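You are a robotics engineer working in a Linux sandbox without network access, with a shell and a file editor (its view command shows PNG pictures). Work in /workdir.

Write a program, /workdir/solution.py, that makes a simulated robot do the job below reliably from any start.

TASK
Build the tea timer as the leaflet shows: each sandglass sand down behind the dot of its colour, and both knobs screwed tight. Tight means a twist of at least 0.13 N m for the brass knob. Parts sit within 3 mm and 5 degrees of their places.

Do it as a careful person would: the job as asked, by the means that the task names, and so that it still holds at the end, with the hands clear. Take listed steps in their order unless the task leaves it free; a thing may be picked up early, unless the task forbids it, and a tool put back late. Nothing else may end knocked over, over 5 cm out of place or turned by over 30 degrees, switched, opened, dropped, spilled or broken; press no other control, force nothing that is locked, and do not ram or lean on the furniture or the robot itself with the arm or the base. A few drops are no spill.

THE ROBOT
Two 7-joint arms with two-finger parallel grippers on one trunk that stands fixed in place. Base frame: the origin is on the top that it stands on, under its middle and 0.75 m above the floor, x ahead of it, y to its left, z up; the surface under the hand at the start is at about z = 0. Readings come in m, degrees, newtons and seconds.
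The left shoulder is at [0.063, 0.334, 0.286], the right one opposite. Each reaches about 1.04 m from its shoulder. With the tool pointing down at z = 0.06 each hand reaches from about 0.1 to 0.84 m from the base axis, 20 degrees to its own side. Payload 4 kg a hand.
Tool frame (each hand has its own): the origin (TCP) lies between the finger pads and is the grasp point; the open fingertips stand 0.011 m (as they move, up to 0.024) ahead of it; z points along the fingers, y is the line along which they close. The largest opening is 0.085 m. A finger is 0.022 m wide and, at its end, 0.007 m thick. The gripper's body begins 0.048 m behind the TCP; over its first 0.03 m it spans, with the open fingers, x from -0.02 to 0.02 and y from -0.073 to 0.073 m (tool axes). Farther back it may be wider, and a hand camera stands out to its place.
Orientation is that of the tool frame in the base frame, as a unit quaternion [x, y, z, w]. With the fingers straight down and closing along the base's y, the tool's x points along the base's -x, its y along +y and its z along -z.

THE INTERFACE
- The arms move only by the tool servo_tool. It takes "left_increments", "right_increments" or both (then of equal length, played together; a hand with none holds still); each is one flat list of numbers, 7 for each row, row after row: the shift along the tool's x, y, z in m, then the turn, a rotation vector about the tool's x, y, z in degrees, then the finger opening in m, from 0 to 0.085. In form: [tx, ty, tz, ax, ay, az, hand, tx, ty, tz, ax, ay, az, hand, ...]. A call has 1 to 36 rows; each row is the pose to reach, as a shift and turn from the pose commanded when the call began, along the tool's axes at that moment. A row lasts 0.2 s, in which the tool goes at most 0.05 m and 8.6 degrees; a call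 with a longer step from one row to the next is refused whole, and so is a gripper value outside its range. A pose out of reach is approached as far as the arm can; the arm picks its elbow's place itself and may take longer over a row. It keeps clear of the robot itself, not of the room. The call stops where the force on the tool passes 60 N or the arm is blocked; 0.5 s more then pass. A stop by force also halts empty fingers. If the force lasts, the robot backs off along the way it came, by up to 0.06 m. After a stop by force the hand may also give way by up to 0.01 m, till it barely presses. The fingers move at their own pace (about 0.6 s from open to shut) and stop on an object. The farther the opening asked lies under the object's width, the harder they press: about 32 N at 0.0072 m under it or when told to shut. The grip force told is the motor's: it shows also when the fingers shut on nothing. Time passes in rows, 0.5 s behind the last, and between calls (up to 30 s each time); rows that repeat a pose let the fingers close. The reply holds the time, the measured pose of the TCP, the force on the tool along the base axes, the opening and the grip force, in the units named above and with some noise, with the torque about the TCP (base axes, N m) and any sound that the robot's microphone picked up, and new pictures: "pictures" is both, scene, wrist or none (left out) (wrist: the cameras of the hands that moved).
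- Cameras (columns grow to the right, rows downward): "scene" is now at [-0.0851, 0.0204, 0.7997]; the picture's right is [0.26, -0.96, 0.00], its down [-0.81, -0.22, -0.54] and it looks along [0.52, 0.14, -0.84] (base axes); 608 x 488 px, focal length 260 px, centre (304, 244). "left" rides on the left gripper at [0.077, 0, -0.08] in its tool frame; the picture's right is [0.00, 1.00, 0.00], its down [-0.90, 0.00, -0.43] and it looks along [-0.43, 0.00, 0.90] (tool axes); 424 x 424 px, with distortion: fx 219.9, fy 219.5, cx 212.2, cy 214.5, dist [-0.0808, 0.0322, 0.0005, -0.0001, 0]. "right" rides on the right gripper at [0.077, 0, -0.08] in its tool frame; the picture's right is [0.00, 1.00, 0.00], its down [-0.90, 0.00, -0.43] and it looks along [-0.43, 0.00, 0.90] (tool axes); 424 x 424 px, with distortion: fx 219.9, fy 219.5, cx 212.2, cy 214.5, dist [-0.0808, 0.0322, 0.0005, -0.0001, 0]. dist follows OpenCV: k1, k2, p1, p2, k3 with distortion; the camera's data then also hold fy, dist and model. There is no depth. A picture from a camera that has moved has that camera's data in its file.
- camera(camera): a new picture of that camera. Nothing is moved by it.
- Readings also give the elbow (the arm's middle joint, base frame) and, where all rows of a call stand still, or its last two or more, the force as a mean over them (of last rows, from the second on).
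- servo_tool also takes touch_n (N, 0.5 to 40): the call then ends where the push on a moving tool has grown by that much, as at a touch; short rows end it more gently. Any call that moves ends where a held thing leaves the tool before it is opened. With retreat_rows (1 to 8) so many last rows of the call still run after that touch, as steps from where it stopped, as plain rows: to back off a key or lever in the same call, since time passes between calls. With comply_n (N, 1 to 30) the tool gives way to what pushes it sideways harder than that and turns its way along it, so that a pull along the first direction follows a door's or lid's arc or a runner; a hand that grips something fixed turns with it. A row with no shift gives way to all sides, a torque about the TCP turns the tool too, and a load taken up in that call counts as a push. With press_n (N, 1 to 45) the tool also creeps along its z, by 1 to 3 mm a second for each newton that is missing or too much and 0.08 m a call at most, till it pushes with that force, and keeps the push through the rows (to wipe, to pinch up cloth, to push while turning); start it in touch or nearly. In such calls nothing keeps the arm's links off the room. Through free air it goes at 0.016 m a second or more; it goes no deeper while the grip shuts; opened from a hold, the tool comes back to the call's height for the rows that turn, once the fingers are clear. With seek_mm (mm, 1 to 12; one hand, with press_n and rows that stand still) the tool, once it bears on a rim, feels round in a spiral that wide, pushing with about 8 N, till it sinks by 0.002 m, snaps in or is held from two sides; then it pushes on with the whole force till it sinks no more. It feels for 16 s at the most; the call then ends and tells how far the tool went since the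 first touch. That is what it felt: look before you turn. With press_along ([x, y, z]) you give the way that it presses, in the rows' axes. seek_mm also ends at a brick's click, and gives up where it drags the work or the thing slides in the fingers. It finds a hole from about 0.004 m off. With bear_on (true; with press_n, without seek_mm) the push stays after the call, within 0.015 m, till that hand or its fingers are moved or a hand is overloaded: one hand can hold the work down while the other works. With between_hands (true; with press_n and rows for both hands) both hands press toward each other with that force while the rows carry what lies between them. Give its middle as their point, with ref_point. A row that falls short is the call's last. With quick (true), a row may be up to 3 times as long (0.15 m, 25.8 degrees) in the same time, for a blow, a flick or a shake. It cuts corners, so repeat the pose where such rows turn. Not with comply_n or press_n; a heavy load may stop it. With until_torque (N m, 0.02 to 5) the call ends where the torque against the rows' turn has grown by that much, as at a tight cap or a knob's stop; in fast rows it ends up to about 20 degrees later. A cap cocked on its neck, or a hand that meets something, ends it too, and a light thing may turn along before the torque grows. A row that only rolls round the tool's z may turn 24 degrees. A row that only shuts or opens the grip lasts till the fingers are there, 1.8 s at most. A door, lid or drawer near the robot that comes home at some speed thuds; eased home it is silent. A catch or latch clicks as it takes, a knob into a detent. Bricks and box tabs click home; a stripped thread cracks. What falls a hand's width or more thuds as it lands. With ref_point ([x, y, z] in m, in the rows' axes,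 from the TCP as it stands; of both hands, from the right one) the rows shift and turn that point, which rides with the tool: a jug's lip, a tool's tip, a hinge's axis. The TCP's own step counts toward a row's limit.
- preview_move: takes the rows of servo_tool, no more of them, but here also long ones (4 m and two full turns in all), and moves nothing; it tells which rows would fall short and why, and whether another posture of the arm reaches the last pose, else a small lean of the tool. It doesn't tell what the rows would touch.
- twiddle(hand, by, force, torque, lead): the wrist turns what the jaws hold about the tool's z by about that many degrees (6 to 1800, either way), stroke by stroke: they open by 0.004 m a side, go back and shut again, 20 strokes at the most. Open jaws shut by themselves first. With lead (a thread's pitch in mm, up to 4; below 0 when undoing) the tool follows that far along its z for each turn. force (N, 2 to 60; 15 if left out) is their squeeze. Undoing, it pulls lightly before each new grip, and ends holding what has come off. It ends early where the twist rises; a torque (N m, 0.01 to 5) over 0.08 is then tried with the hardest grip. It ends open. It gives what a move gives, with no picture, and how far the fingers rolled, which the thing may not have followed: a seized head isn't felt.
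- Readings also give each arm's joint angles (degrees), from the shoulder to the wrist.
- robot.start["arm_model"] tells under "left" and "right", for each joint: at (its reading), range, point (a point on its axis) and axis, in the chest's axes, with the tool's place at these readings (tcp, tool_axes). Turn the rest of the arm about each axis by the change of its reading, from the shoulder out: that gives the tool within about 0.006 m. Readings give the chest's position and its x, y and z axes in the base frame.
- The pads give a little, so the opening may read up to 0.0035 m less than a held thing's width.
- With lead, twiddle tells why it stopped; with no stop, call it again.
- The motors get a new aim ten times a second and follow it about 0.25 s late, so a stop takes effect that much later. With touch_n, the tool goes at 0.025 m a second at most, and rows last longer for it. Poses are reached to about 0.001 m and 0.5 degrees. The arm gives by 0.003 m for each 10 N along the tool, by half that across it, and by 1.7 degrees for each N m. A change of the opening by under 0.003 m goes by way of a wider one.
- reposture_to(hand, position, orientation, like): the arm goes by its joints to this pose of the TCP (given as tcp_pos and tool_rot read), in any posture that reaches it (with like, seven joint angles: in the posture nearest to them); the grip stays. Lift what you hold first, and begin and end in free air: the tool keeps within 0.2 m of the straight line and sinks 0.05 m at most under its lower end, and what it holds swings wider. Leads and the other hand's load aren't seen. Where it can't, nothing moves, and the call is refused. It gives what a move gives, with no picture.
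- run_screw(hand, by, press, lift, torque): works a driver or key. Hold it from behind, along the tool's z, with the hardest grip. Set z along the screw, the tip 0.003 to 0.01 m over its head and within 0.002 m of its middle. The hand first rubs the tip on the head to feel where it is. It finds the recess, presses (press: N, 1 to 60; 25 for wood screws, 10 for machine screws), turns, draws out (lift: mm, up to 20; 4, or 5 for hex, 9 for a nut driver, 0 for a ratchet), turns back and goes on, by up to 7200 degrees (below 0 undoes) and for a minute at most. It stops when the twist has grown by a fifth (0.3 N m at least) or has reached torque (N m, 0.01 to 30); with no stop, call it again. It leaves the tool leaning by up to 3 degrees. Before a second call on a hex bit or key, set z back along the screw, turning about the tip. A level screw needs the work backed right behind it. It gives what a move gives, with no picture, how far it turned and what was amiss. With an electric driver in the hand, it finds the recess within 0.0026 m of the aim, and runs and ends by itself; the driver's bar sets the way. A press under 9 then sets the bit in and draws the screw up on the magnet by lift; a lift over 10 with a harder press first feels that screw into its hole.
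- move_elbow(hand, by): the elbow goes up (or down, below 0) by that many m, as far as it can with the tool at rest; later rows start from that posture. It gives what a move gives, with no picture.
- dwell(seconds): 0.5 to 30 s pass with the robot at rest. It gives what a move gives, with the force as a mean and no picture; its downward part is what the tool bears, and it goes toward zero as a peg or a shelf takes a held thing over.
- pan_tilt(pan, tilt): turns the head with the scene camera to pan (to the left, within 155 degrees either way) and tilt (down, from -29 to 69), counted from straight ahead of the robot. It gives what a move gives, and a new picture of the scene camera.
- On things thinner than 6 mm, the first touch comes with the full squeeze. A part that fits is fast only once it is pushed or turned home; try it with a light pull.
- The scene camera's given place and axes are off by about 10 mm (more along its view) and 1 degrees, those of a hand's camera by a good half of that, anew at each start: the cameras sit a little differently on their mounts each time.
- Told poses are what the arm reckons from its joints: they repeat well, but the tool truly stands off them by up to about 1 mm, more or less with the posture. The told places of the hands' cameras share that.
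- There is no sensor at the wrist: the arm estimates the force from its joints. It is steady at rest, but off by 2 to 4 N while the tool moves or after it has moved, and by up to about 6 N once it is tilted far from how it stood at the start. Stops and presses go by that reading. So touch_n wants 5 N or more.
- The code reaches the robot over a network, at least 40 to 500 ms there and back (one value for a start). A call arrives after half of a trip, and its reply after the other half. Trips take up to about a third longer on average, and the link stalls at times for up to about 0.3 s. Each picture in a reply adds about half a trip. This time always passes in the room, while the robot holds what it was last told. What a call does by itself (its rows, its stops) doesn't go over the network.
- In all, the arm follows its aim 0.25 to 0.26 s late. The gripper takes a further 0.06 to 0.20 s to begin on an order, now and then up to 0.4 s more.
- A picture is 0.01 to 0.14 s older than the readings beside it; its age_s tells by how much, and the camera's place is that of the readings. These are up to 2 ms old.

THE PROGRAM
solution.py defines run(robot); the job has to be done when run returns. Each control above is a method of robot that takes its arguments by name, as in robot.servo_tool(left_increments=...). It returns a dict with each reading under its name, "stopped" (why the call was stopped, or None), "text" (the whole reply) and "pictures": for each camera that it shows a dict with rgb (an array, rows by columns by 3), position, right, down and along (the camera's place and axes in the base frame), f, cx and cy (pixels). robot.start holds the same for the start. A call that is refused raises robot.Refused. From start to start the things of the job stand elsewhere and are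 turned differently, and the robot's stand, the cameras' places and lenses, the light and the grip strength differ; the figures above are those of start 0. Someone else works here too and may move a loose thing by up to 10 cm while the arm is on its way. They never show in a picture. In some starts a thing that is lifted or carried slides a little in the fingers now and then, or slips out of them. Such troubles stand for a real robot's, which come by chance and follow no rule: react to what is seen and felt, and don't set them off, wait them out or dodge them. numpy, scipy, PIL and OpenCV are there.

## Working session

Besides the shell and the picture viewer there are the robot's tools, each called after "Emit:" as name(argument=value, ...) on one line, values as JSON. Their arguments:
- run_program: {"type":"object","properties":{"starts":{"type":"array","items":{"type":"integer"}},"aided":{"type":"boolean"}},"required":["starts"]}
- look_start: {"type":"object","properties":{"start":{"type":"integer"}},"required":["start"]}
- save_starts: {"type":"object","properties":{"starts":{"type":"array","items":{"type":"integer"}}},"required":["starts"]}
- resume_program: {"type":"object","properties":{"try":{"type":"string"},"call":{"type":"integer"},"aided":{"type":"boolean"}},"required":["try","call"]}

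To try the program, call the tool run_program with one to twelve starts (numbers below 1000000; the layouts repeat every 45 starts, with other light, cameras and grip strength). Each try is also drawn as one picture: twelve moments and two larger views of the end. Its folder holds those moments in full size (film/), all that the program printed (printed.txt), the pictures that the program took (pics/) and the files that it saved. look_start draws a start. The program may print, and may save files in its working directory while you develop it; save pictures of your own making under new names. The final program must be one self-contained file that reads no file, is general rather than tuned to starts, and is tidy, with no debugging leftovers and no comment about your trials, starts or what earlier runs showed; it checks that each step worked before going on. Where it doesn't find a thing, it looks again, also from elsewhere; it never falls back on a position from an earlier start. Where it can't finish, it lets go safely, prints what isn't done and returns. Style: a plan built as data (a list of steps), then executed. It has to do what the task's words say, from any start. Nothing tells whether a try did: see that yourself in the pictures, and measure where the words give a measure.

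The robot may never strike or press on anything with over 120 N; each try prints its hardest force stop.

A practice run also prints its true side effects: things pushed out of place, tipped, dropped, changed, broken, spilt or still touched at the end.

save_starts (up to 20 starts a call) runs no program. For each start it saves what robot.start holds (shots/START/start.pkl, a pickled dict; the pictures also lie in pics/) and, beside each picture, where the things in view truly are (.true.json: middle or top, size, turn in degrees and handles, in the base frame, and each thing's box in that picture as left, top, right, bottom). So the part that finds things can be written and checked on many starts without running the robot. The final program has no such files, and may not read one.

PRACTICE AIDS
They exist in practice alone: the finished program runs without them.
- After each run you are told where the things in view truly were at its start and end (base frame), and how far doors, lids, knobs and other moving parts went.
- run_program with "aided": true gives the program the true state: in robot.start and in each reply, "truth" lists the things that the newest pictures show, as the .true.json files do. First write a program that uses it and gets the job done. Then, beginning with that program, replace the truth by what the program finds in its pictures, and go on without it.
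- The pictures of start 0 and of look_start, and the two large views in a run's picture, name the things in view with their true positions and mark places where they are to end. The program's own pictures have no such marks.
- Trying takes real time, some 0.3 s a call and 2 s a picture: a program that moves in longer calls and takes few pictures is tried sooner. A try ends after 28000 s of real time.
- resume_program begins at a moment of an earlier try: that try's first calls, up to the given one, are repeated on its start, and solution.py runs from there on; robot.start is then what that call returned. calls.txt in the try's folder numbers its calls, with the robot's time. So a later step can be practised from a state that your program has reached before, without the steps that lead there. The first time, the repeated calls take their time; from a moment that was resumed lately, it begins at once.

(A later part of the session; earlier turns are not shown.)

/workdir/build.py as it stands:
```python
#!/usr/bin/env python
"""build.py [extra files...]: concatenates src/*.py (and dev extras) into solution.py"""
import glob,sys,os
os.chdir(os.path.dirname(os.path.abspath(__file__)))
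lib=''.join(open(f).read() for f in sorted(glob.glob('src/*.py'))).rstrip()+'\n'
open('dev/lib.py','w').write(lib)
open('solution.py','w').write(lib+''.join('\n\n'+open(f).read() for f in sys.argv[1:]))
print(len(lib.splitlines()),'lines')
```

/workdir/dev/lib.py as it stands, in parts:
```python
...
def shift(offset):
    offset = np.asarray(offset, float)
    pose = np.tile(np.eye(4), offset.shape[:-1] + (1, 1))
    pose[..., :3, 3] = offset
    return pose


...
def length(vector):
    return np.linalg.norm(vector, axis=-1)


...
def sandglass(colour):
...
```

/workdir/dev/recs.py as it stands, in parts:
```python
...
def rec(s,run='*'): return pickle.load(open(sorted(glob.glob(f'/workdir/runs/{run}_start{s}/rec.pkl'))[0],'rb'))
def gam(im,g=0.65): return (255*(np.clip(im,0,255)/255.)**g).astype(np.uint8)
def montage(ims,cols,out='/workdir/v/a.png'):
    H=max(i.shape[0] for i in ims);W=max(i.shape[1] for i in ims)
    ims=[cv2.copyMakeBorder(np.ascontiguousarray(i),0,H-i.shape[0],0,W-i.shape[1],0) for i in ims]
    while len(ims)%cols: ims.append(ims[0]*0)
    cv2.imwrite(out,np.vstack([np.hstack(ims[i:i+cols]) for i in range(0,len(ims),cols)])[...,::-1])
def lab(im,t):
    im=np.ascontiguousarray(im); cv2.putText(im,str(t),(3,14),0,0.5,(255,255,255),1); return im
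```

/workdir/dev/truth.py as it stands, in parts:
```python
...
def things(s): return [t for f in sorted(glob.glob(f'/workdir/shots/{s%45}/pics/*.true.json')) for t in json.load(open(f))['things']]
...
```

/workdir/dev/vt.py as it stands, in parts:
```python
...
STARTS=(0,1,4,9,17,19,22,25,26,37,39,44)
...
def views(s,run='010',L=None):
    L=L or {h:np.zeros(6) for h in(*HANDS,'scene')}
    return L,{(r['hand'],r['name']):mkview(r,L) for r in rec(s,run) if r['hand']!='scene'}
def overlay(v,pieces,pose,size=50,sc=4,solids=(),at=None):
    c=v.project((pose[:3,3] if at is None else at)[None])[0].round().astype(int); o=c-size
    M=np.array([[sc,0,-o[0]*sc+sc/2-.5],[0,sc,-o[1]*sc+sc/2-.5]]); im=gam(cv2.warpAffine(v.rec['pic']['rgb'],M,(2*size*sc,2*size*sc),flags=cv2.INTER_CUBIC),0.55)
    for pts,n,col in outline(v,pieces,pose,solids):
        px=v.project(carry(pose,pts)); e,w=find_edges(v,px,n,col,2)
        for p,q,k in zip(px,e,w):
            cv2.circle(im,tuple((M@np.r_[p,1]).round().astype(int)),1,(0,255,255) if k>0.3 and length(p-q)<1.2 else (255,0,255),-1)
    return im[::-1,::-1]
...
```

```bash
cd /workdir && cat src/50_rig.py dev/x_collect.py dev/fake.py dev/truth.py dev/recs.py dev/vt.py dev/t5.py
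```

```text
# ---------------------------------------------------------------- moving

CAMERA_AIM = along(np.array([0.077, 0, -0.08]), (-0.26, 0, 0.97))  # the clear part of a hand's picture
WIDE_OPEN = 0.085
TRAVEL_GAP = 0.015
NOTHING = np.zeros((0, 4))

# A way to a pose: its cost, and the joint angles at the pose and at the end of each of its spokes.
Reach = namedtuple("Reach", "cost joints ends")


def other(hand):
    return HANDS[1 - HANDS.index(hand)]


class Rig:
    """The robot's controls, with moves that keep clear of what `scenery` returns."""

    def __init__(self, robot, scenery):
        self.robot, self.state, self.scenery = robot, robot.start, scenery
        self.arms = {hand: Arm(hand, robot.start) for hand in HANDS}
        self.opening = {hand: WIDE_OPEN for hand in HANDS}
        self.load = {hand: NOTHING for hand in HANDS}
        self.random = np.random.default_rng(0)
        head = np.array(robot.start["pictures"]["scene"]["position"])
        self.stand = [drum(np.eye(4), 0.065, 0, 0.08), box((-0.06, -0.04, 0.06), (0.095, 0.04, 0.12)),
                      capsule((0.005, 0, 0.1), head, 0.035), capsule(head, head + 0.1 * Z, 0.12)]
        self.stand += [capsule(arm.shoulder * (1, 1, 0), arm.shoulder, 0.055) for arm in self.arms.values()]

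    def pose(self, hand):
        turned = Rotation.from_quat(self.state[hand + "_tool_rot"]).as_rotvec()
        return shift(self.state[hand + "_tcp_pos"]) @ spin(turned)

    def joints(self, hand):
        return np.array(self.state[hand + "_joint angles"])

    def balls(self, hand):
        return np.vstack([hand_balls(self.state[hand + "_opening"]), self.load[hand]])

    def obstacles(self, hand):
        return self.stand + self.scenery() + self.arms[other(hand)].solids(self.joints(other(hand)))

    def call(self, control, **arguments):
        """Runs a control and tells why it stopped early, if it did."""
        self.state = getattr(self.robot, control)(**arguments)
        return self.state["stopped"]

    def rows(self, hand, steps, **options):
        rows = np.c_[steps[:, :3, 3], np.degrees(rotation_vector(steps)), np.full(len(steps), self.opening[hand])]
        return self.call("servo_tool", **{hand + "_increments": rows.ravel().tolist()}, **options)

    def slide(self, hand, goal, stride=0.02, **options):
        """Moves the tool in a straight line, `stride` per row."""
        while True:
            step = np.linalg.inv(self.pose(hand)) @ goal
            count = int(max(length(step[:3, 3]) / stride, np.degrees(length(rotation_vector(step))) / 8)) + 1
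            stopped = self.rows(hand, between(np.eye(4), step, count)[:36], **options)
            if stopped or count <= 36:
                return stopped

    def hold_still(self, hand, **options):
        return self.rows(hand, np.tile(np.eye(4), (4, 1, 1)), **options)

    def grip(self, hand, opening):
        if opening != self.opening[hand]:
            self.opening[hand] = opening
            self.hold_still(hand)
        return self.state[hand + "_opening"]

    def reach(self, hand, pose, spokes, balls, solids, gap=0.0):
        """The best posture for a pose from which the servo can also follow each row of poses in `spokes`."""
        arm = self.arms[hand]
        joints, cost = arm.postures(pose)
        cost = cost + np.abs(joints - self.joints(hand)).max(-1) / 300
        best = [i for i in np.argsort(cost)[:10] if np.isfinite(cost[i])]
        if not best:
            return None
        tracks = [arm.follow(joints[best], [pose], 4)]
        tracks += [arm.follow(tracks[0][:, 0], spoke) for spoke in spokes]
        every = np.concatenate(tracks, 1)
        error = np.abs(arm.frames(every)[2] - np.concatenate([[pose], *spokes])).max((1, 2, 3))
        room = arm.clearance(every, balls, solids).min(-1)
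        cost = cost[best] + arm.strain(every).max(-1) + 2 * np.maximum(1 - (room - gap) / 0.01, 0) ** 2
        cost[(room < gap) | (error > 0.002)] = np.inf
        i = np.argmin(cost)
        return Reach(cost[i], tracks[0][i, 0], [track[i, -1] for track in tracks[1:]]) if cost[i] < np.inf else None

    def route(self, hand, goal):
        """Stops in joint space that lead to the goal, by a roadmap that is checked as needed."""
        arm, start = self.arms[hand], self.joints(hand)
        balls, solids = self.balls(hand), self.obstacles(hand)
        stops = [start, goal]
        for joints in (start, goal):
            rise = shift(np.arange(1, 9)[:, None] * 0.03 * Z) @ arm.frames(joints)[2]
            stops += list(arm.follow(joints, rise)[1::2])
        stops, checked = np.array(stops), {}
        for _ in range(6):
            gaps = np.minimum(arm.clearance(stops, balls, solids) - 0.001, TRAVEL_GAP)
            usable = (gaps >= TRAVEL_GAP) & np.isfinite(arm.strain(stops))
            usable[:2] = True
            weights = (np.abs(stops[:, None] - stops).max(-1) + 20) * np.outer(usable, usable)
            while True:
                for (i, j), free in checked.items():
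                    weights[i, j] *= free
                before = dijkstra(weights, indices=0, return_predecessors=True)[1]
                path = [1]
                while before[path[0]] >= 0:
                    path.insert(0, before[path[0]])
                if path[0] != 0:
                    break
                for i, j in zip(path, path[1:]):
                    if (i, j) not in checked:
                        line = np.linspace(stops[i], stops[j], int(np.abs(stops[i] - stops[j]).max() / 1.5) + 2)
                        checked[i, j] = arm.clearance(line, balls, solids).min() >= min(gaps[i], gaps[j])
                if all(checked[leg] for leg in zip(path, path[1:])):
                    return stops[path]
            pairs = self.random.choice(stops[usable], (2, 25))
            blend = pairs[0] + self.random.random((25, 1)) * (pairs[1] - pairs[0])
            stops = np.vstack([stops, blend + self.random.normal(0, 20, (25, 7))])
        raise Trouble(f"the {hand} arm has no free way")

    def travel(self, hand, goal):
        """Takes the arm to the joint angles through free air."""
        stops = self.route(hand, goal)
        for start, end in zip(stops, stops[1:]):
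            self._swing(hand, start, end)

    def _swing(self, hand, start, end):
        """One leg in joint space, halved as long as the tool would stray far from a straight line."""
        tools = self.arms[hand].frames(np.linspace(start, end, 11))[2]
        track = tools[:, :3, 3]
        line = np.linspace(track[0], track[-1], 11)
        if length(track - line).max() > 0.12 or track[:, 2].min() < line[:, 2].min() - 0.03:
            self._swing(hand, start, (start + end) / 2)
            self._swing(hand, (start + end) / 2, end)
        elif np.abs(end - start).max() > 0.2:
            quaternion = Rotation.from_matrix(tools[-1, :3, :3]).as_quat()
            stopped = self.call("reposture_to", hand=hand, position=track[-1].tolist(),
                                orientation=quaternion.tolist(), like=end.tolist())
            if stopped:
                raise Trouble(f"the {hand} arm was stopped: {stopped}")

    def viewpoint(self, hand, target, reach, taken=(), slants=(20, 35, 50)):
        """Joint angles for a clear view of the target, from another side than the directions taken."""
        rays = np.array([(turn(Z, bearing) @ turn(Y, 180 - slant))[:3, 2]
                         for bearing in range(0, 360, 30) for slant in slants])
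        solids, balls = self.obstacles(hand), self.balls(hand)
        sight = target - rays[:, None] * np.linspace(0.05, reach, 12)[:, None]
        cost = 3.0 * (distance(sight, solids).min(-1) < 0.008)
        for ray in taken:
            cost += 6 * np.exp(-(angle(rays, ray) / 32) ** 2)
        poses = along(target - reach * rays, rays)[:, None] @ turn(Z, np.arange(0, 360, 45)) @ np.linalg.inv(CAMERA_AIM)
        joints, awkward = self.arms[hand].postures(poses)
        cost = cost[:, None] + (awkward + np.abs(joints - self.joints(hand)).max(-1) / 80).min(-1)
        cost[ball_clearance(poses, balls, solids) < 0.025] = np.inf
        for i in np.argsort(cost.ravel())[:min(np.isfinite(cost).sum(), 40)]:
            found = self.reach(hand, poses.reshape(-1, 4, 4)[i], [], balls, solids, 0.02)
            if found:
                return found.joints
        return None

    def park(self, hand):
        """Takes the hand high up in front of its own shoulder, out of the other's way."""
        arm = self.arms[hand]
        pose = shift((0.42, 0.9 * arm.shoulder[1], 0.46)) @ turn(Y, 150) @ turn(Z, 180)
        if length(self.pose(hand)[:3, 3] - pose[:3, 3]) > 0.02:
            found = self.reach(hand, pose, [], self.balls(hand), self.obstacles(hand))
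            if not found:
                raise Trouble(f"the {hand} hand has no place to wait")
            self.travel(hand, found.joints)


import pickle,time,traceback
def run(robot):
    T={}
    for t in robot.start['truth']: T.setdefault(t['name'],[]).append(t)
    F=np.array(T['kettle lid'][0]['centre'])-(0.211,-0.172,0); F[2]=0; foot=shift(F)
    unknown=[box((-1,-2,-1),(2,2,0.0)),box((0.16,-0.6,0),(2,2,0.27)),box((-1,0.44,0),(2,2,2)),box((0.66,-2,0),(2,2,2))]
    room=[box((-1,-2,-1),(2,2,0.0)),box((-1,0.54,0),(2,2,2),foot),box((0.31,-0.1,0),(1,0.55,0.31),foot),box((0.45,-2,0),(2,2,2),foot)]
    room+=[drum(foot@shift((x,y,0)),0.044,0,0.075) for x in(0.174,0.275) for y in(-0.013,0.075)]
    room+=[drum(foot@shift((0.218,-0.13,0)),0.07,0,0.152),box((0.155,-0.245,0),(0.265,-0.13,0.27),foot),box((0.19,-0.13,0.1),(0.26,-0.04,0.152),foot)]
    room+=[box((-0.04,-0.09,0),(0.04,0.09,0.025),foot)]+[drum(foot@shift((0,y,0)),0.003,0,0.131) for y in(-0.072,0.072)]
    parts={}
    for n,l in T.items():
        if any(k in n for k in('sandglass','pillar','plate','knob')) and 'board' not in n:
            for t in l: parts[(n,tuple(t['centre']))]=t
    room+=[capsule(np.array(c)-(0,0,0.001),np.array(c),0.05) for n,c in parts]
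    now=[unknown]
    rig=Rig(robot,lambda:now[0]); rec=[]; t0=time.time()
    raw=rig.call
    def call(control,**a):
        s=raw(control,**a)
        if control=='reposture_to':
            e=np.abs(rig.joints(a['hand'])-a['like']).max()
            if e>3 or s: print('posture off',round(e),s,np.round(a['like']),rig.joints(a['hand']))
        return s
    rig.call=call
    def snap(h,name):
        r=robot.camera(camera=h)
        rec.append(dict(name=name,hand=h,pic=r['pictures'][h],truth=r.get('truth'),state={k:v for k,v in rig.state.items() if k not in('pictures','truth','text')}))
    def views(h,target,reach,n,name):
        taken=[]
        for i in range(n):
            q=rig.viewpoint(h,np.array(target),reach,taken)
            if q is None: print('no view',h,name,i); break
            try: rig.travel(h,q)
            except (Trouble,robot.Refused) as e: print('travel',h,name,i,e); break
            taken.append((rig.pose(h)@CAMERA_AIM)[:3,2]); snap(h,f'{name}{i}')
    try:
        for h in HANDS:
            p=rig.pose(h); rig.slide(h,shift(Z*max(0.36-p[2,3],0))@p,0.04)
        for h in HANDS: rig.park(h)
        snap('scene','scene')
        for h in HANDS:
            views(h,(0.27,0,0),0.45,1,'first'); rig.park(h)
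        now[0]=room
        for h,s in zip(HANDS,(1,-1)):
            views(h,F+0.03*Z,0.22,4,'foot')
            views(h,(0.28,F[1]+s*0.22,0.03),0.33,3,'survey')
            for k,(n,c) in enumerate(parts):
                if ('sandglass' in n)==(h=='left'): views(h,c,0.2,3,n.split()[0]+f'{k}_')
            rig.park(h)
    except Exception: traceback.print_exc()
    pickle.dump(rec,open('rec.pkl','wb')); print(len(rec),'pictures',rig.state['time_s'],round(time.time()-t0))
"""kinematic stand-in for the robot, for offline checks"""
import pickle,numpy as np,sys
sys.path.insert(0,'/workdir'); import truth
import solution as S
from scipy.spatial.transform import Rotation
class Fake:
    class Refused(Exception): pass
    def __init__(s,n):
        s.start=pickle.load(open(f'/workdir/shots/{n}/start.pkl','rb')); s.start['truth']=truth.things(n)
        s.st=dict(s.start); s.arms={h:S.Arm(h,s.start) for h in S.HANDS}; s.calls=0
    def put(s,h,q):
        T=s.arms[h].frames(q)[2]; s.st=dict(s.st); s.calls+=1
        s.st.update({h+'_joint angles':list(q),h+'_tcp_pos':list(T[:3,3]),h+'_tool_rot':list(Rotation.from_matrix(T[:3,:3]).as_quat()),'stopped':None}); return s.st
    def reposture_to(s,hand,position,orientation,like):
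        s.st['time_s']+=np.abs(np.array(like)-s.st[hand+'_joint angles']).max()/20+.7; return s.put(hand,np.array(like))
    def servo_tool(s,**a):
        h='left' if 'left_increments' in a else 'right'; r=np.array(a[h+'_increments']).reshape(-1,7); q=np.array(s.st[h+'_joint angles'])
        P=s.arms[h].frames(q)[2]@S.nudge(np.c_[r[:,:3],np.radians(r[:,3:6])]); s.st['time_s']+=.2*len(r)+.7; s.st[h+'_opening']=r[-1,6]
        return s.put(h,s.arms[h].follow(q,P)[-1])
    def camera(s,camera): return {'pictures':s.start['pictures']}
if __name__=='__main__':
    import os; os.chdir('/tmp')
    for n in sys.argv[1:]: print('==',n); f=Fake(int(n)); S.run(f); print(f.calls)
import json,pickle,numpy as np,glob
def things(s): return [t for f in sorted(glob.glob(f'/workdir/shots/{s%45}/pics/*.true.json')) for t in json.load(open(f))['things']]
def foot(s):
    for n,o in(('electric kettle',(0.216,-0.14)),('kettle lid',(0.211,-0.172)),('tea timer leaflet',(0.387,0.155)),('water bottle',(0.405,0.473))):
        for t in things(s):
            if t['name']==n: return np.array([t['centre'][0]-o[0],t['centre'][1]-o[1],0])
    for t in things(s):
        if t['name']=='stoneware cup':
            for fx in(0.245,0.295):
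                for fy in(-0.1,-0.05,0,0.05,0.1):
                    for ox in(0.174,0.275):
                        for oy in(-0.013,0.075):
                            if np.hypot(t['centre'][0]-fx-ox,t['centre'][1]-fy-oy)<0.004: return np.array([fx,fy,0])
    print('??',s,[(t['name'],t['centre']) for t in things(s)][8:]); return np.zeros(3)
if __name__=='__main__':
    seen={}
    for s in range(45):
        F=foot(s); print(s,np.round(F[:2],3),end='; ')
        for t in things(s):
            if not any(k in t['name'] for k in('sandglass','pillar','plate','knob','board')):
                seen.setdefault((t['name'],tuple(np.round(np.array(t['centre'])-F,2)+0),tuple(t.get('size',())),t.get('yaw')),set()).add(s)
    print()
    for k,v in sorted(seen.items(),key=lambda kv:kv[0][0]): print(k[0],[float(x) for x in k[1]],k[2],k[3],len(v))
import pickle,cv2,numpy as np,glob
def rec(s,run='*'): return pickle.load(open(sorted(glob.glob(f'/workdir/runs/{run}_start{s}/rec.pkl'))[0],'rb'))
def gam(im,g=0.65): return (255*(np.clip(im,0,255)/255.)**g).astype(np.uint8)
def montage(ims,cols,out='/workdir/v/a.png'):
    H=max(i.shape[0] for i in ims);W=max(i.shape[1] for i in ims)
    ims=[cv2.copyMakeBorder(np.ascontiguousarray(i),0,H-i.shape[0],0,W-i.shape[1],0) for i in ims]
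    while len(ims)%cols: ims.append(ims[0]*0)
    cv2.imwrite(out,np.vstack([np.hstack(ims[i:i+cols]) for i in range(0,len(ims),cols)])[...,::-1])
def lab(im,t):
    im=np.ascontiguousarray(im); cv2.putText(im,str(t),(3,14),0,0.5,(255,255,255),1); return im
from lib import *
from recs import *
import truth,time
np.set_printoptions(precision=3,suppress=True,linewidth=200)
STARTS=(0,1,4,9,17,19,22,25,26,37,39,44)
def toolpose(st,h): return shift(st[h+'_tcp_pos'])@spin(Rotation.from_quat(st[h+'_tool_rot']).as_rotvec())
def mkview(r,L):
    h=r['hand']; v=View(r['pic'],L[h],*(() if h=='scene' else (toolpose(r['state'],h),r['state'][h+'_opening']))); v.rec=r; return v
def views(s,run='010',L=None):
    L=L or {h:np.zeros(6) for h in(*HANDS,'scene')}
    return L,{(r['hand'],r['name']):mkview(r,L) for r in rec(s,run) if r['hand']!='scene'}
def overlay(v,pieces,pose,size=50,sc=4,solids=(),at=None):
    c=v.project((pose[:3,3] if at is None else at)[None])[0].round().astype(int); o=c-size
    M=np.array([[sc,0,-o[0]*sc+sc/2-.5],[0,sc,-o[1]*sc+sc/2-.5]]); im=gam(cv2.warpAffine(v.rec['pic']['rgb'],M,(2*size*sc,2*size*sc),flags=cv2.INTER_CUBIC),0.55)
    for pts,n,col in outline(v,pieces,pose,solids):
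        px=v.project(carry(pose,pts)); e,w=find_edges(v,px,n,col,2)
        for p,q,k in zip(px,e,w):
            cv2.circle(im,tuple((M@np.r_[p,1]).round().astype(int)),1,(0,255,255) if k>0.3 and length(p-q)<1.2 else (255,0,255),-1)
    return im[::-1,::-1]
def calibrated(s,say=False):
    L,V=views(s); F=truth.foot(s); feet={}
    b=max((spot_foot(V[h,'first0'],np.array([0.28,0]),0.25) for h in HANDS),key=lambda b:b[0])
    for h in HANDS:
        f=calibrate([v for k,v in V.items() if k[0]==h and k[1][:4]=='foot'],b[1],b[2]); feet[h]=f.pose
        if say: print(s,h,round(b[0],2),(L[h][:3]*1000).round(1),np.degrees(L[h][3:]).round(2),((f.pose[:3,3]-F)*1000).round(1),np.degrees(rotation_vector(f.pose))[2].round(2),round(f.support,2))
    for v in V.values(): v.mask_fingers()
    return L,V,feet,b[2]
from vt import *
import sys
KINDS={'red':sandglass('red'),'green':sandglass('green'),'yellow':sandglass('yellow'),'turned':PILLAR,'walnut':PLATE,'brass':KNOB}
def footsolids(T): return [box((-.04,-.09,0),(.04,.09,.024),T)]+[drum(T@shift((0,y,0)),.003,0,.131) for y in ROD_Y]
ims=[]
for s in (map(int,sys.argv[1:]) if sys.argv[1:] else STARTS):
    L,V,feet,col=calibrated(s); o=[]
    for name in sorted({k[1][:-1] for k in V if '_' in k[1]}):
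        vs=[v for k,v in V.items() if k[1][:-1]==name]; kn=name[:-2]; kind=KINDS[kn]
        aim=vs[-1].tool@CAMERA_AIM; c=aim[:3,3]+0.2*aim[:3,2]
        t=min([t for v in vs for t in v.rec['truth'] if t['name'].startswith(kn) and 'board' not in t['name']],key=lambda t:length(t['centre']-c))
        t0=time.time(); fs=search(kind,vs,np.r_[c[:2]-0.14,0],np.r_[c[:2]+0.14,0.13],footsolids(feet['left']))
        good=[f for f in fs if length(f.pose[:3,3]-t['centre'])<0.008]; 
        allt=[u['centre'] for v in vs for u in v.rec['truth'] if u['name']==t['name']]
        bad=[f.support for f in fs if min(length(f.pose[:3,3]-a) for a in allt)>0.008]
        if not good: o.append(f'{kn[:3]} MISS'); continue
        f=good[0]; e=(f.pose[:3,3]-t['centre'])*1000; tl=angle(f.pose[:3,2],Z)
        o.append(f"{kn[:3]} {f.support:.2f}/{max(bad+[0]):.2f} {length(e[:2]):.1f},{e[2]:.1f} {min(tl,180-tl) if kn!='brass' else tl:.0f}/{t['tilt']}")
        if len(sys.argv)>1: ims+=[overlay(v,kind.pieces,f.pose,52,2 if 0 else 3) for v in vs[:2]]
    print(s,' | '.join(o))
if ims: montage(ims,6)
```

View /workdir/start0/pics/000_scene.png

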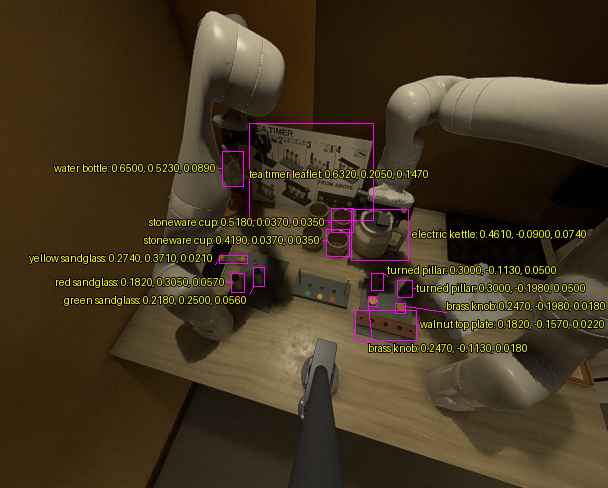

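```bash
cd /workdir && python build.py && cd dev && time python t5.py; cat ../tab.py; python ../tab.py 2>&1 | head -60
```

```text
749 lines
0 bra 0.69/0.00 2.0,4.3 121/0 | bra 0.73/0.00 2.0,2.7 101/0 | gre 0.78/0.32 0.7,-0.1 0/0 | red 0.53/0.00 0.8,0.5 1/0 | tur MISS | tur 0.54/0.30 1.2,0.4 1/0 | wal 0.71/0.00 1.2,-0.9 0/0 | yel 0.76/0.28 1.1,1.1 87/88
1 bra 0.70/0.00 1.5,0.6 61/0 | bra 0.77/0.00 0.6,-2.0 1/0 | gre 0.84/0.27 2.0,0.7 1/0 | red 0.66/0.33 1.4,0.9 84/96 | tur MISS | tur MISS | wal 0.79/0.57 1.5,-2.3 1/0 | yel 0.77/0.26 1.6,0.9 0/0
4 bra 0.83/0.00 1.1,-1.8 90/90 | bra 0.70/0.00 3.2,2.2 92/0 | gre 0.77/0.34 0.3,-0.4 1/0 | red 0.80/0.32 0.4,0.0 1/0 | tur MISS | tur 0.59/0.38 0.8,-1.0 0/0 | wal 0.70/0.53 0.8,-1.5 0/0 | yel 0.79/0.22 0.7,0.0 0/0
9 bra 0.72/0.00 3.2,-0.3 63/0 | bra 0.72/0.00 3.8,0.8 82/0 | gre 0.87/0.31 0.9,0.0 0/0 | red 0.82/0.28 1.0,1.0 88/89 | tur MISS | tur 0.70/0.37 0.9,-0.9 0/0 | wal 0.76/0.00 0.8,-1.8 0/0 | yel 0.71/0.09 0.3,-0.0 1/0
17 bra 0.89/0.75 2.8,1.4 171/0 | bra 0.83/0.00 1.5,-1.7 7/0 | gre 0.73/0.39 0.5,0.1 67/68 | red 0.74/0.27 0.5,-0.4 1/0 | tur MISS | tur MISS | wal 0.74/0.54 1.8,-2.7 1/0 | yel 0.77/0.30 0.8,0.1 1/0
19 bra 0.88/0.00 0.5,5.3 176/0 | bra 0.83/0.00 0.6,-1.9 0/0 | gre 0.77/0.00 0.8,-0.1 89/90 | red 0.78/0.32 1.3,0.8 89/90 | tur MISS | tur 0.65/0.33 0.3,-0.3 1/0 | wal 0.80/0.58 0.7,-1.0 1/0 | yel 0.77/0.09 1.0,0.3 1/0
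22 bra 0.70/0.00 4.1,2.2 94/0 | bra 0.90/0.00 0.9,-0.9 12/6 | gre 0.82/0.00 0.7,-1.0 89/90 | red 0.76/0.39 1.9,-0.8 88/90 | tur MISS | tur 0.62/0.26 0.4,-0.3 0/0 | wal 0.72/0.50 0.7,-1.4 1/0 | yel 0.76/0.29 1.7,-0.4 1/0
25 bra 0.74/0.00 2.5,3.0 120/0 | bra 0.87/0.00 1.2,-1.1 2/0 | gre 0.80/0.27 1.2,-0.4 0/0 | red 0.72/0.37 1.2,-0.6 79/100 | tur MISS | tur 0.64/0.32 1.7,-0.9 1/0 | wal 0.67/0.41 1.8,-1.3 0/0 | yel 0.77/0.20 1.8,0.2 89/90
26 bra 0.67/0.00 1.4,1.7 75/0 | bra 0.86/0.00 0.5,-0.8 90/90 | gre 0.88/0.30 1.4,0.8 68/69 | red 0.85/0.34 1.5,0.1 0/0 | tur 0.68/0.37 1.4,-0.6 1/0 | tur 0.59/0.39 0.7,-0.2 0/0 | wal 0.74/0.43 0.7,-0.9 0/0 | yel 0.77/0.15 0.8,0.4 1/0
37 bra 0.75/0.00 3.2,2.3 125/0 | bra 0.90/0.00 0.4,-2.9 5/0 | gre 0.78/0.30 0.7,-0.2 1/0 | red 0.76/0.37 1.6,-0.2 90/90 | tur MISS | tur 0.66/0.28 0.4,-0.7 1/0 | wal 0.77/0.56 1.0,-1.6 1/0 | yel 0.77/0.00 1.1,0.1 90/90
39 bra 0.68/0.00 3.0,0.9 81/0 | bra MISS | gre 0.88/0.00 0.8,-0.6 84/97 | red 0.78/0.29 0.7,-0.3 1/0 | tur 0.70/0.30 1.3,-0.8 0/0 | tur MISS | wal 0.75/0.56 1.2,-2.4 0/0 | yel 0.78/0.38 0.3,-0.4 1/0
44 bra 0.78/0.00 1.7,1.7 117/0 | bra 0.87/0.00 0.3,-2.2 2/0 | gre 0.73/0.25 0.3,0.4 0/0 | red 0.63/0.00 0.9,0.2 0/0 | tur MISS | tur MISS | wal 0.69/0.55 0.7,-2.0 1/0 | yel 0.76/0.28 1.0,1.1 82/82
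import json,pickle,sys
for s in range(47):
    t=json.load(open(f'shots/{s}/pics/000_scene.true.json'))['things']
    d=pickle.load(open(f'shots/{s}/start.pkl','rb'))
    o=[]
    for x in t:
        n=x['name']
        if any(k in n for k in('sandglass','pillar','plate','knob')):
            c=x['centre']; o.append(f"{n.split()[0][:2]}({c[0]*1000:.0f},{c[1]*1000:.0f},{c[2]*1000:.0f}|{x['yaw']:.0f},{x['tilt']})")
    print(s,' '.join(o))
Traceback (most recent call last):
  File "/workdir/dev/../tab.py", line 3, in <module>
    t=json.load(open(f'shots/{s}/pics/000_scene.true.json'))['things']
                ~~~~^^^^^^^^^^^^^^^^^^^^^^^^^^^^^^^^^^^^^^^
FileNotFoundError: [Errno 2] No such file or directory: 'shots/0/pics/000_scene.true.json'
real	0m53.534s
user	0m53.204s
sys	0m0.609s
```

```bash
cd /workdir && python tab.py | head -45
```

```text
0 re(182,305,57|-93,0) gr(218,250,56|29,0) ye(274,371,21|12,88) tu(300,-113,50|-90,0) tu(300,-198,50|-90,0) wa(182,-157,22|-90,0) br(247,-113,18|180,0) br(247,-198,18|180,0)
1 re(173,349,17|-108,96) gr(284,278,56|109,0) ye(334,317,57|-79,0) tu(358,-150,50|-92,0) tu(356,-235,50|-92,0) wa(239,-191,22|-92,0) br(375,-82,10|81,0) br(296,-215,18|74,0)
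2 re(248,267,57|-91,0) gr(282,137,48|-14,0) ye(334,245,56|145,0) tu(362,-157,50|-85,0) tu(369,-242,50|-85,0) wa(248,-212,22|-85,0) br(300,-154,18|-180,0) br(308,-235,18|-141,0) pi(301,-207,12|-85,0)
3 re(198,404,22|-179,90) gr(239,240,57|-90,0) ye(269,336,56|-50,0) tu(321,-125,50|-87,0) tu(326,-210,50|-87,0) wa(205,-177,22|-87,0) br(254,-107,18|134,0) br(274,-251,18|47,0)
4 re(268,369,57|-89,0) gr(312,226,48|-179,0) ye(373,365,57|-89,0) tu(336,-90,50|-95,0) tu(329,-174,50|-95,0) wa(215,-125,22|-95,0) br(283,-29,14|-4,90) br(281,-132,18|138,0)
5 re(265,337,22|-25,90) gr(283,247,56|37,0) ye(311,290,56|6,0) tu(334,-208,50|-100,0) tu(319,-291,50|-100,0) wa(210,-231,22|-100,0) br(274,-182,18|-154,0) br(267,-282,18|170,0)
6 re(261,344,56|-168,0) gr(274,222,48|24,0) ye(351,343,56|48,0) tu(306,-67,50|-94,0) tu(300,-151,50|-94,0) wa(185,-103,22|-94,0) br(253,-63,18|176,0) br(230,-185,18|-117,0)
7 re(170,229,56|43,0) gr(236,180,57|-87,0) ye(292,253,57|-87,0) tu(304,-210,50|-90,0) tu(304,-295,50|-90,0) wa(186,-255,22|-90,0) br(251,-210,18|180,0) br(234,-290,18|88,0)
8 re(332,376,57|-89,0) gr(378,302,57|-89,0) ye(409,384,56|-167,0) tu(337,-95,50|-92,0) tu(334,-180,50|-92,0) wa(218,-136,22|-92,0) br(384,-18,10|-179,0) br(281,-178,18|178,0) sa(383,337,8|-89,0)
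9 re(320,274,21|-42,89) gr(327,167,56|-109,0) ye(352,212,56|-15,0) tu(341,-257,50|-110,0) tu(311,-337,50|-110,0) wa(215,-258,22|-110,0) br(295,-214,18|-6,0) br(279,-275,18|161,0) pi(264,-276,12|-110,0)
10 re(258,272,57|-92,0) gr(257,125,48|-96,0) ye(344,295,56|-137,0) tu(364,-198,50|-90,0) tu(364,-283,50|-90,0) wa(246,-244,22|-90,0) br(329,-134,10|119,0) br(311,-284,18|-180,0)
11 re(251,230,20|78,90) gr(233,178,57|-81,0) ye(282,257,57|-81,0) tu(338,-206,50|-89,0) tu(339,-291,50|-89,0) wa(220,-253,22|-89,0) br(345,-135,10|-30,0) br(277,-266,18|-163,0)
12 re(164,282,57|-90,0) gr(209,207,57|-90,0) ye(269,276,57|-90,0) tu(324,-204,50|-94,0) tu(318,-288,50|-94,0) wa(203,-240,22|-94,0) br(271,-200,18|176,0) br(251,-318,18|134,0)
13 re(273,199,56|16,0) gr(279,126,57|-101,0) ye(335,208,56|126,0) tu(352,-212,50|-91,0) tu(350,-297,50|-91,0) wa(233,-255,22|-91,0) br(293,-224,18|-114,0) br(304,-320,18|-110,0) pi(286,-255,12|-91,0)
14 re(211,232,57|-89,0) gr(253,197,56|15,0) ye(316,228,57|-89,0) tu(364,-210,50|-117,0) tu(325,-286,50|-117,0) wa(238,-197,22|-117,0) br(334,-178,18|14,0) br(262,-277,18|126,0) pi(285,-221,12|-117,0)
15 re(257,237,56|-163,0) gr(210,115,48|-52,0) ye(315,219,25|145,83) tu(342,-199,50|-105,0) tu(320,-281,50|-105,0) wa(216,-212,22|-105,0) br(291,-185,18|165,0) br(278,-242,18|144,0)
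16 re(268,272,57|-86,0) gr(288,130,48|-154,0) ye(346,256,56|-117,0) tu(367,-187,50|-90,0) tu(367,-272,50|-90,0) wa(249,-232,22|-90,0) br(376,-28,10|-62,0) br(303,-239,18|69,0)
17 re(199,179,56|-42,0) gr(260,14,27|153,68) ye(284,170,57|-86,0) tu(289,-278,50|-77,0) tu(308,-361,50|-77,0) wa(184,-348,22|-77,0) br(238,-290,18|-167,0) br(260,-411,18|-87,0)
18 re(214,308,57|-97,0) gr(229,201,56|-57,0) ye(307,315,56|-170,0) tu(345,-117,50|-84,0) tu(354,-202,50|-84,0) wa(232,-174,22|-84,0) br(292,-123,18|-174,0) br(301,-207,18|-174,0)
19 re(292,322,12|-84,90) gr(351,220,20|-98,90) ye(334,259,57|-95,0) tu(360,-191,50|-89,0) tu(362,-276,50|-89,0) wa(243,-239,22|-89,0) br(210,-62,10|55,0) br(309,-277,18|-179,0)
20 re(216,385,56|-80,0) gr(236,230,48|141,0) ye(296,461,22|2,90) tu(289,-104,50|-91,0) tu(288,-189,50|-91,0) wa(170,-147,22|-91,0) br(236,-103,18|179,0) br(235,-188,18|179,0)
21 re(238,229,56|-100,0) gr(352,163,20|86,90) ye(324,261,57|-80,0) tu(357,-187,50|-85,0) tu(364,-272,50|-85,0) wa(243,-243,22|-85,0) br(317,-210,18|161,0) br(327,-332,13|-175,90) pi(296,-238,12|-85,0)
22 re(168,326,12|-134,90) gr(166,202,20|65,90) ye(298,240,57|-91,0) tu(307,-180,50|-90,0) tu(307,-265,50|-90,0) wa(189,-226,22|-90,0) br(235,-152,18|-88,0) br(252,-317,10|-14,6)
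23 re(186,276,57|-96,0) gr(266,118,48|10,0) ye(290,260,57|-96,0) tu(308,-168,50|-80,0) tu(323,-251,50|-80,0) wa(199,-232,22|-80,0) br(256,-177,18|-170,0) br(252,-227,18|99,0)
24 re(317,375,57|-89,0) gr(373,208,12|-1,90) ye(398,387,56|9,0) tu(377,-102,50|-93,0) tu(373,-187,50|-93,0) wa(257,-141,22|-93,0) br(324,-30,10|34,0) br(316,-212,18|-22,0)
25 re(271,202,19|58,100) gr(314,50,56|31,0) ye(303,125,20|122,90) tu(382,-302,50|-91,0) tu(380,-387,50|-91,0) wa(263,-345,22|-91,0) br(308,-247,10|14,0) br(327,-386,18|179,0)
26 re(227,272,57|-89,0) gr(263,115,26|-55,69) ye(332,269,57|-89,0) tu(370,-185,50|-86,0) tu(376,-270,50|-86,0) wa(256,-240,22|-86,0) br(306,-157,18|-140,0) br(334,-332,13|1,90)
27 re(266,263,57|-91,0) gr(318,236,56|12,0) ye(371,257,57|-91,0) tu(335,-174,50|-84,0) tu(344,-258,50|-84,0) wa(223,-231,22|-84,0) br(282,-179,18|-174,0) br(278,-293,18|16,0)
28 re(234,232,56|53,0) gr(299,135,48|-128,0) ye(330,255,56|150,0) tu(339,-165,50|-97,0) tu(329,-249,50|-97,0) wa(216,-196,22|-97,0) br(286,-159,18|173,0) br(254,-276,18|79,0)
29 re(286,282,57|-91,0) gr(329,206,57|-91,0) ye(391,275,57|-91,0) tu(356,-200,50|-89,0) tu(357,-285,50|-89,0) wa(239,-247,22|-89,0) br(303,-201,18|-179,0) br(300,-266,18|-143,0)
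30 re(295,331,20|58,90) gr(248,259,56|-87,0) ye(333,340,57|-103,0) tu(364,-67,50|-84,0) tu(373,-152,50|-84,0) wa(252,-124,22|-84,0) br(313,-43,18|-178,0) br(320,-157,18|-174,0)
31 re(242,278,57|-88,0) gr(375,30,48|-180,0) ye(347,276,57|-88,0) tu(385,-181,50|-90,0) tu(386,-266,50|-90,0) wa(268,-227,22|-90,0) br(337,-130,13|-180,90) br(325,-291,18|-27,0) sa(293,240,8|-88,0)
32 re(208,326,57|-88,0) gr(327,172,48|-22,0) ye(313,324,57|-88,0) tu(333,-130,50|-103,0) tu(313,-213,50|-103,0) wa(208,-147,22|-103,0) br(282,-118,18|167,0) br(279,-168,18|-89,0)
33 re(198,251,56|41,0) gr(246,126,28|133,78) ye(315,261,57|-96,0) tu(338,-155,50|-91,0) tu(336,-240,50|-91,0) wa(219,-198,22|-91,0) br(285,-154,18|179,0) br(287,-275,18|96,0)
34 re(251,319,57|-91,0) gr(375,126,48|-62,0) ye(362,341,56|-20,0) tu(338,-167,50|-91,0) tu(337,-252,50|-91,0) wa(219,-210,22|-91,0) br(390,-61,10|-32,0) br(284,-251,18|179,0) sa(300,278,8|-91,0)
35 re(256,320,56|-125,0) gr(276,237,57|-92,0) ye(339,305,57|-92,0) tu(377,-158,50|-100,0) tu(361,-241,50|-100,0) wa(252,-181,22|-100,0) br(322,-118,18|156,0) br(309,-232,18|170,0) sa(283,272,8|-92,0)
36 re(255,265,57|-90,0) gr(224,137,48|-180,0) ye(360,260,57|-90,0) tu(389,-208,50|-92,0) tu(386,-293,50|-92,0) wa(270,-250,22|-92,0) br(378,-122,10|117,0) br(333,-254,18|40,0)
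37 re(151,161,20|-31,90) gr(227,143,57|-99,0) ye(266,136,20|152,90) tu(296,-257,50|-89,0) tu(297,-342,50|-89,0) wa(178,-304,22|-89,0) br(276,-179,10|-80,0) br(233,-305,18|-73,0)
38 re(256,175,20|-151,90) gr(297,255,20|-7,90) ye(323,266,57|-73,0) tu(345,-180,50|-103,0) tu(325,-263,50|-103,0) wa(220,-197,22|-103,0) br(293,-168,18|167,0) br(277,-289,18|-76,0)
39 re(211,161,56|-37,0) gr(171,45,17|-28,97) ye(305,172,57|-92,0) tu(368,-308,50|-107,0) tu(344,-389,50|-107,0) wa(242,-317,22|-107,0) br(307,-289,18|97,0) br(310,-342,18|-122,0) pi(293,-332,12|-107,0)
40 re(243,221,57|-88,0) gr(367,62,12|-169,90) ye(342,244,56|98,0) tu(315,-256,50|-94,0) tu(310,-341,50|-94,0) wa(194,-293,22|-94,0) br(277,-178,10|-129,0) br(257,-337,18|176,0) sa(294,182,8|-88,0)
41 re(263,265,57|-86,0) gr(295,216,56|-19,0) ye(368,268,57|-86,0) tu(377,-207,50|-100,0) tu(362,-290,50|-100,0) wa(253,-229,22|-100,0) br(327,-143,13|163,90) br(320,-205,18|48,0) sa(316,229,8|-86,0)
42 re(218,196,57|-84,0) gr(280,99,56|-136,0) ye(290,228,56|31,0) tu(370,-255,50|-94,0) tu(365,-339,50|-94,0) wa(249,-292,22|-94,0) br(317,-251,18|176,0) br(312,-336,18|176,0) pi(302,-295,12|-94,0)
43 re(233,220,57|-85,0) gr(289,188,56|-19,0) ye(338,224,57|-85,0) tu(367,-257,50|-88,0) tu(369,-342,50|-88,0) wa(250,-305,22|-88,0) br(314,-259,18|-178,0) br(323,-326,18|132,0)
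44 re(181,155,57|-85,0) gr(216,111,56|109,0) ye(241,104,25|-2,82) tu(324,-274,50|-82,0) tu(335,-359,50|-82,0) wa(213,-336,22|-82,0) br(259,-285,18|-85,0) br(288,-387,18|-16,0)
```

```bash
cd /workdir/dev && cat > t9.py <<'E'
from vt import *
import sys
ims=[]
for s,pre in ((0,'turned'),(17,'turned'),(44,'brass'),(9,'brass')):
    L,V=views(s)
    names=sorted({k[1][:-1] for k in V if k[1].startswith(pre)})
    for v in [v for k,v in V.items() if k[1][:-1]==names[0]]:
        ims.append(gam(v.rec['pic']['rgb'],0.6)[::-1,::-1])
montage(ims,3)
E
python t9.py
```

```text
(no output)
```

View /workdir/v/a.png

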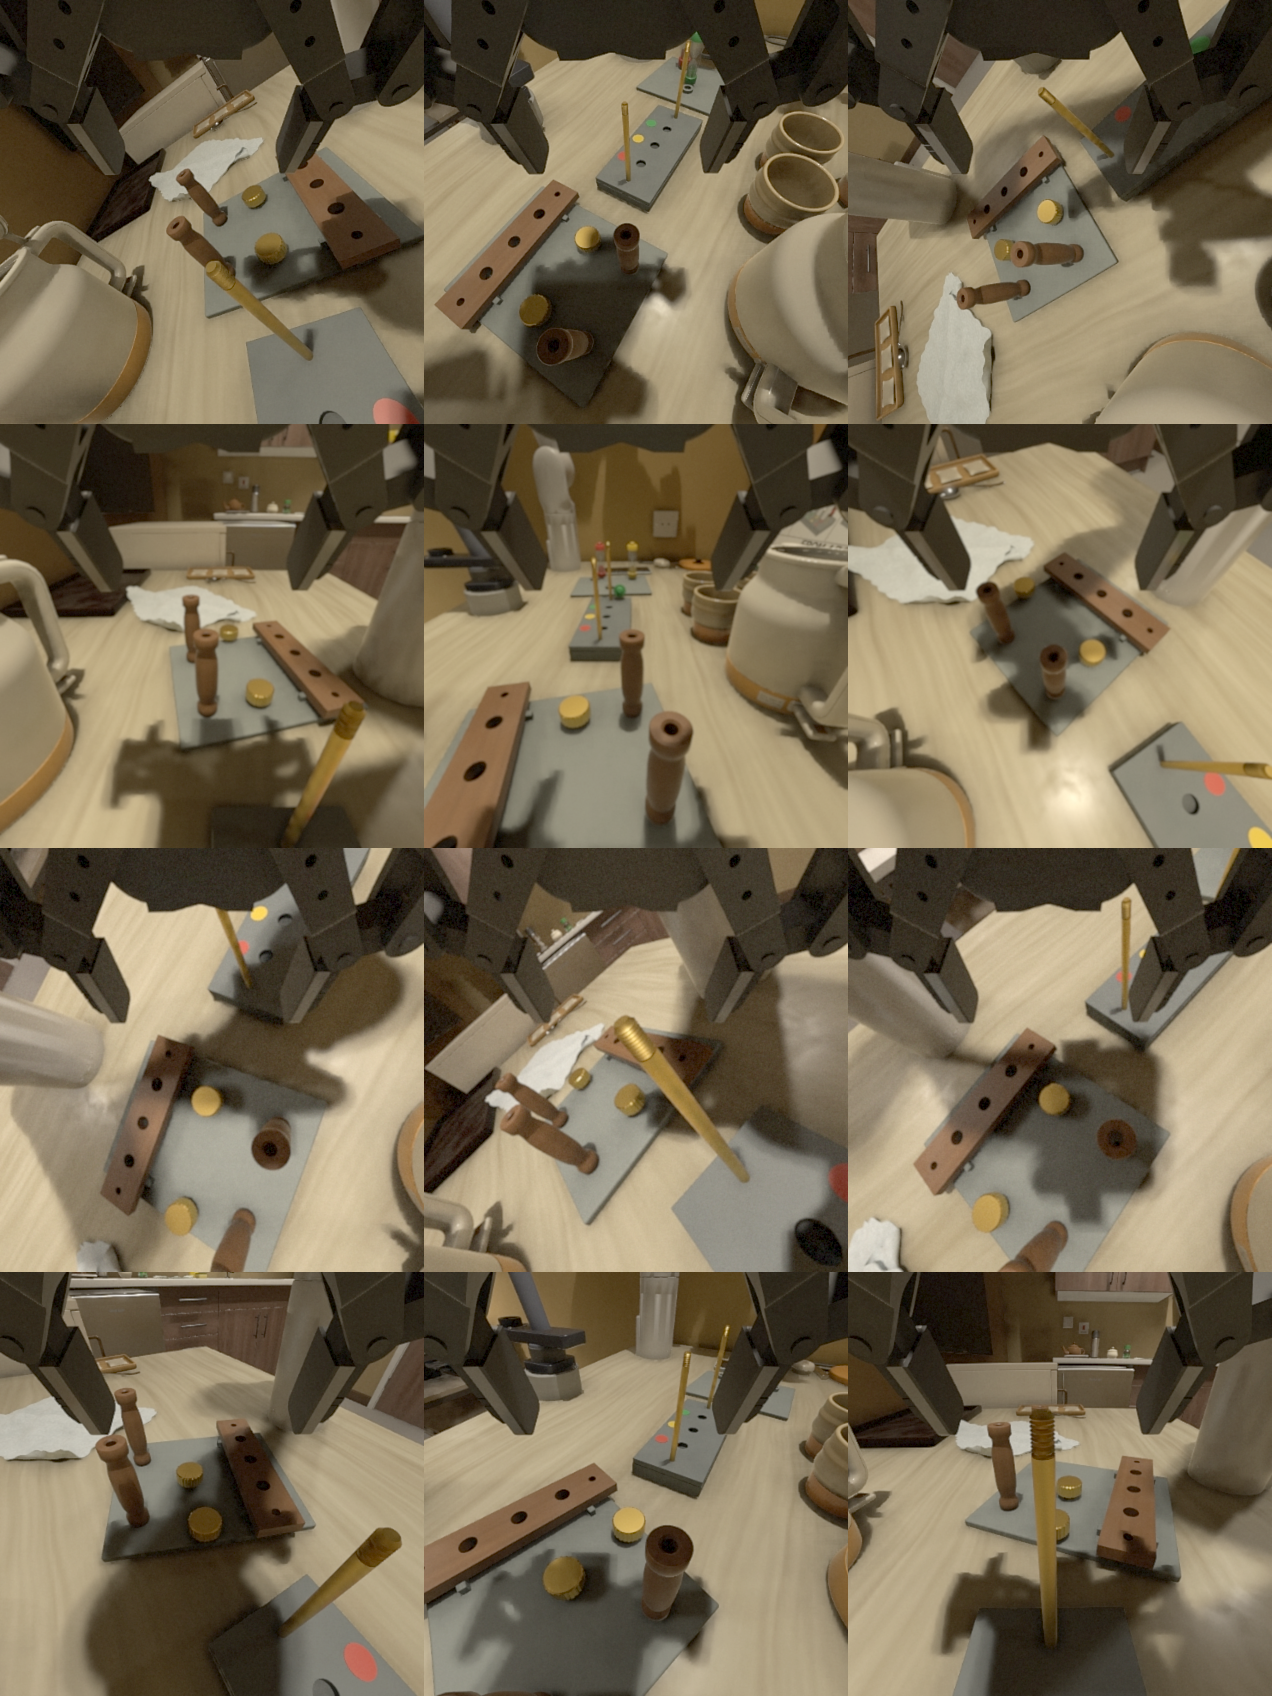

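```bash
cd /workdir/dev && cat > t10.py <<'E'
from vt import *
for s in STARTS:
    first={}
    for t in truth.things(s): first.setdefault(t['name'],[]).append(np.array(t['centre']))
    said=set()
    for r in rec(s,'010'):
        for t in r['truth'] or []:
            if t['name'] in first:
                d=min(length(np.array(t['centre'])-c) for c in first[t['name']])
                k=(t['name'],round(d,2))
                if d>0.004 and k not in said and 'cup' not in t['name']: said.add(k); print(s,r['hand'],r['name'],t['name'],t['centre'],round(d,3))
E
python t10.py; ls ../runs | tr '\n' ' '; ls ../runs/008_start29 | tr '\n' ' '
```

```text
002_start1 005_start0 006_start0 006_start44 007_start0 008_start29 009_start29 010_start0 010_start1 010_start17 010_start19 010_start22 010_start25 010_start26 010_start37 010_start39 010_start4 010_start44 010_start9 calls.txt donegreen.pkl donek0.pkl donek1.pkl donep0.pkl donep1.pkl doneplate.pkl donered.pkl doneyellow.pkl film film.png heldgreen.pkl heldk0.pkl heldk1.pkl heldp0.pkl heldp1.pkl heldplate.pkl heldred.pkl heldyellow.pkl ingreen.pkl ink0.pkl ink1.pkl inp0.pkl inp1.pkl inplate.pkl inred.pkl inyellow.pkl overgreen.pkl overk0.pkl overk1.pkl overp0.pkl overp1.pkl overplate.pkl overred.pkl overyellow.pkl pics pregreen.pkl prek0.pkl prek1.pkl prep0.pkl prep1.pkl preplate.pkl prered.pkl preyellow.pkl printed.txt showglass.pkl showknob.pkl showpillar.pkl solution.py touchgreen.pkl touchk0.pkl touchk1.pkl touchplate.pkl touchred.pkl touchyellow.pkl tw00.pkl tw01.pkl tw02.pkl tw10.pkl tw11.pkl tw12.pkl woverk0.pkl woverk1.pkl wovermgreen.pkl wovermred.pkl wovermyellow.pkl woverp0.pkl woverp1.pkl x.pkl 
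```

```bash
cd /workdir/dev && cat > t11.py <<'E'
from vt import *
import sys
KINDS={'red':sandglass('red'),'green':sandglass('green'),'yellow':sandglass('yellow')}
ims=[]
for s in (0,1,9,17,19,22,25,26,37,39,44):
    L,V=views(s)
    for name in sorted({k[1][:-1] for k in V if '_' in k[1]}):
        kn=name[:-2]
        if kn not in KINDS: continue
        vs=[v for k,v in V.items() if k[1][:-1]==name]
        t=[t for v in vs for t in v.rec['truth'] if t['name']==kn+' sandglass'][0]
        if t['tilt']>30:
            for v in vs: ims.append(lab(overlay(v,[],shift(t['centre']),66,2)[::1],f'{s} {kn} {t["tilt"]}'))
montage(ims[:36],6)
E
python t11.py
```

```text
(no output)
```

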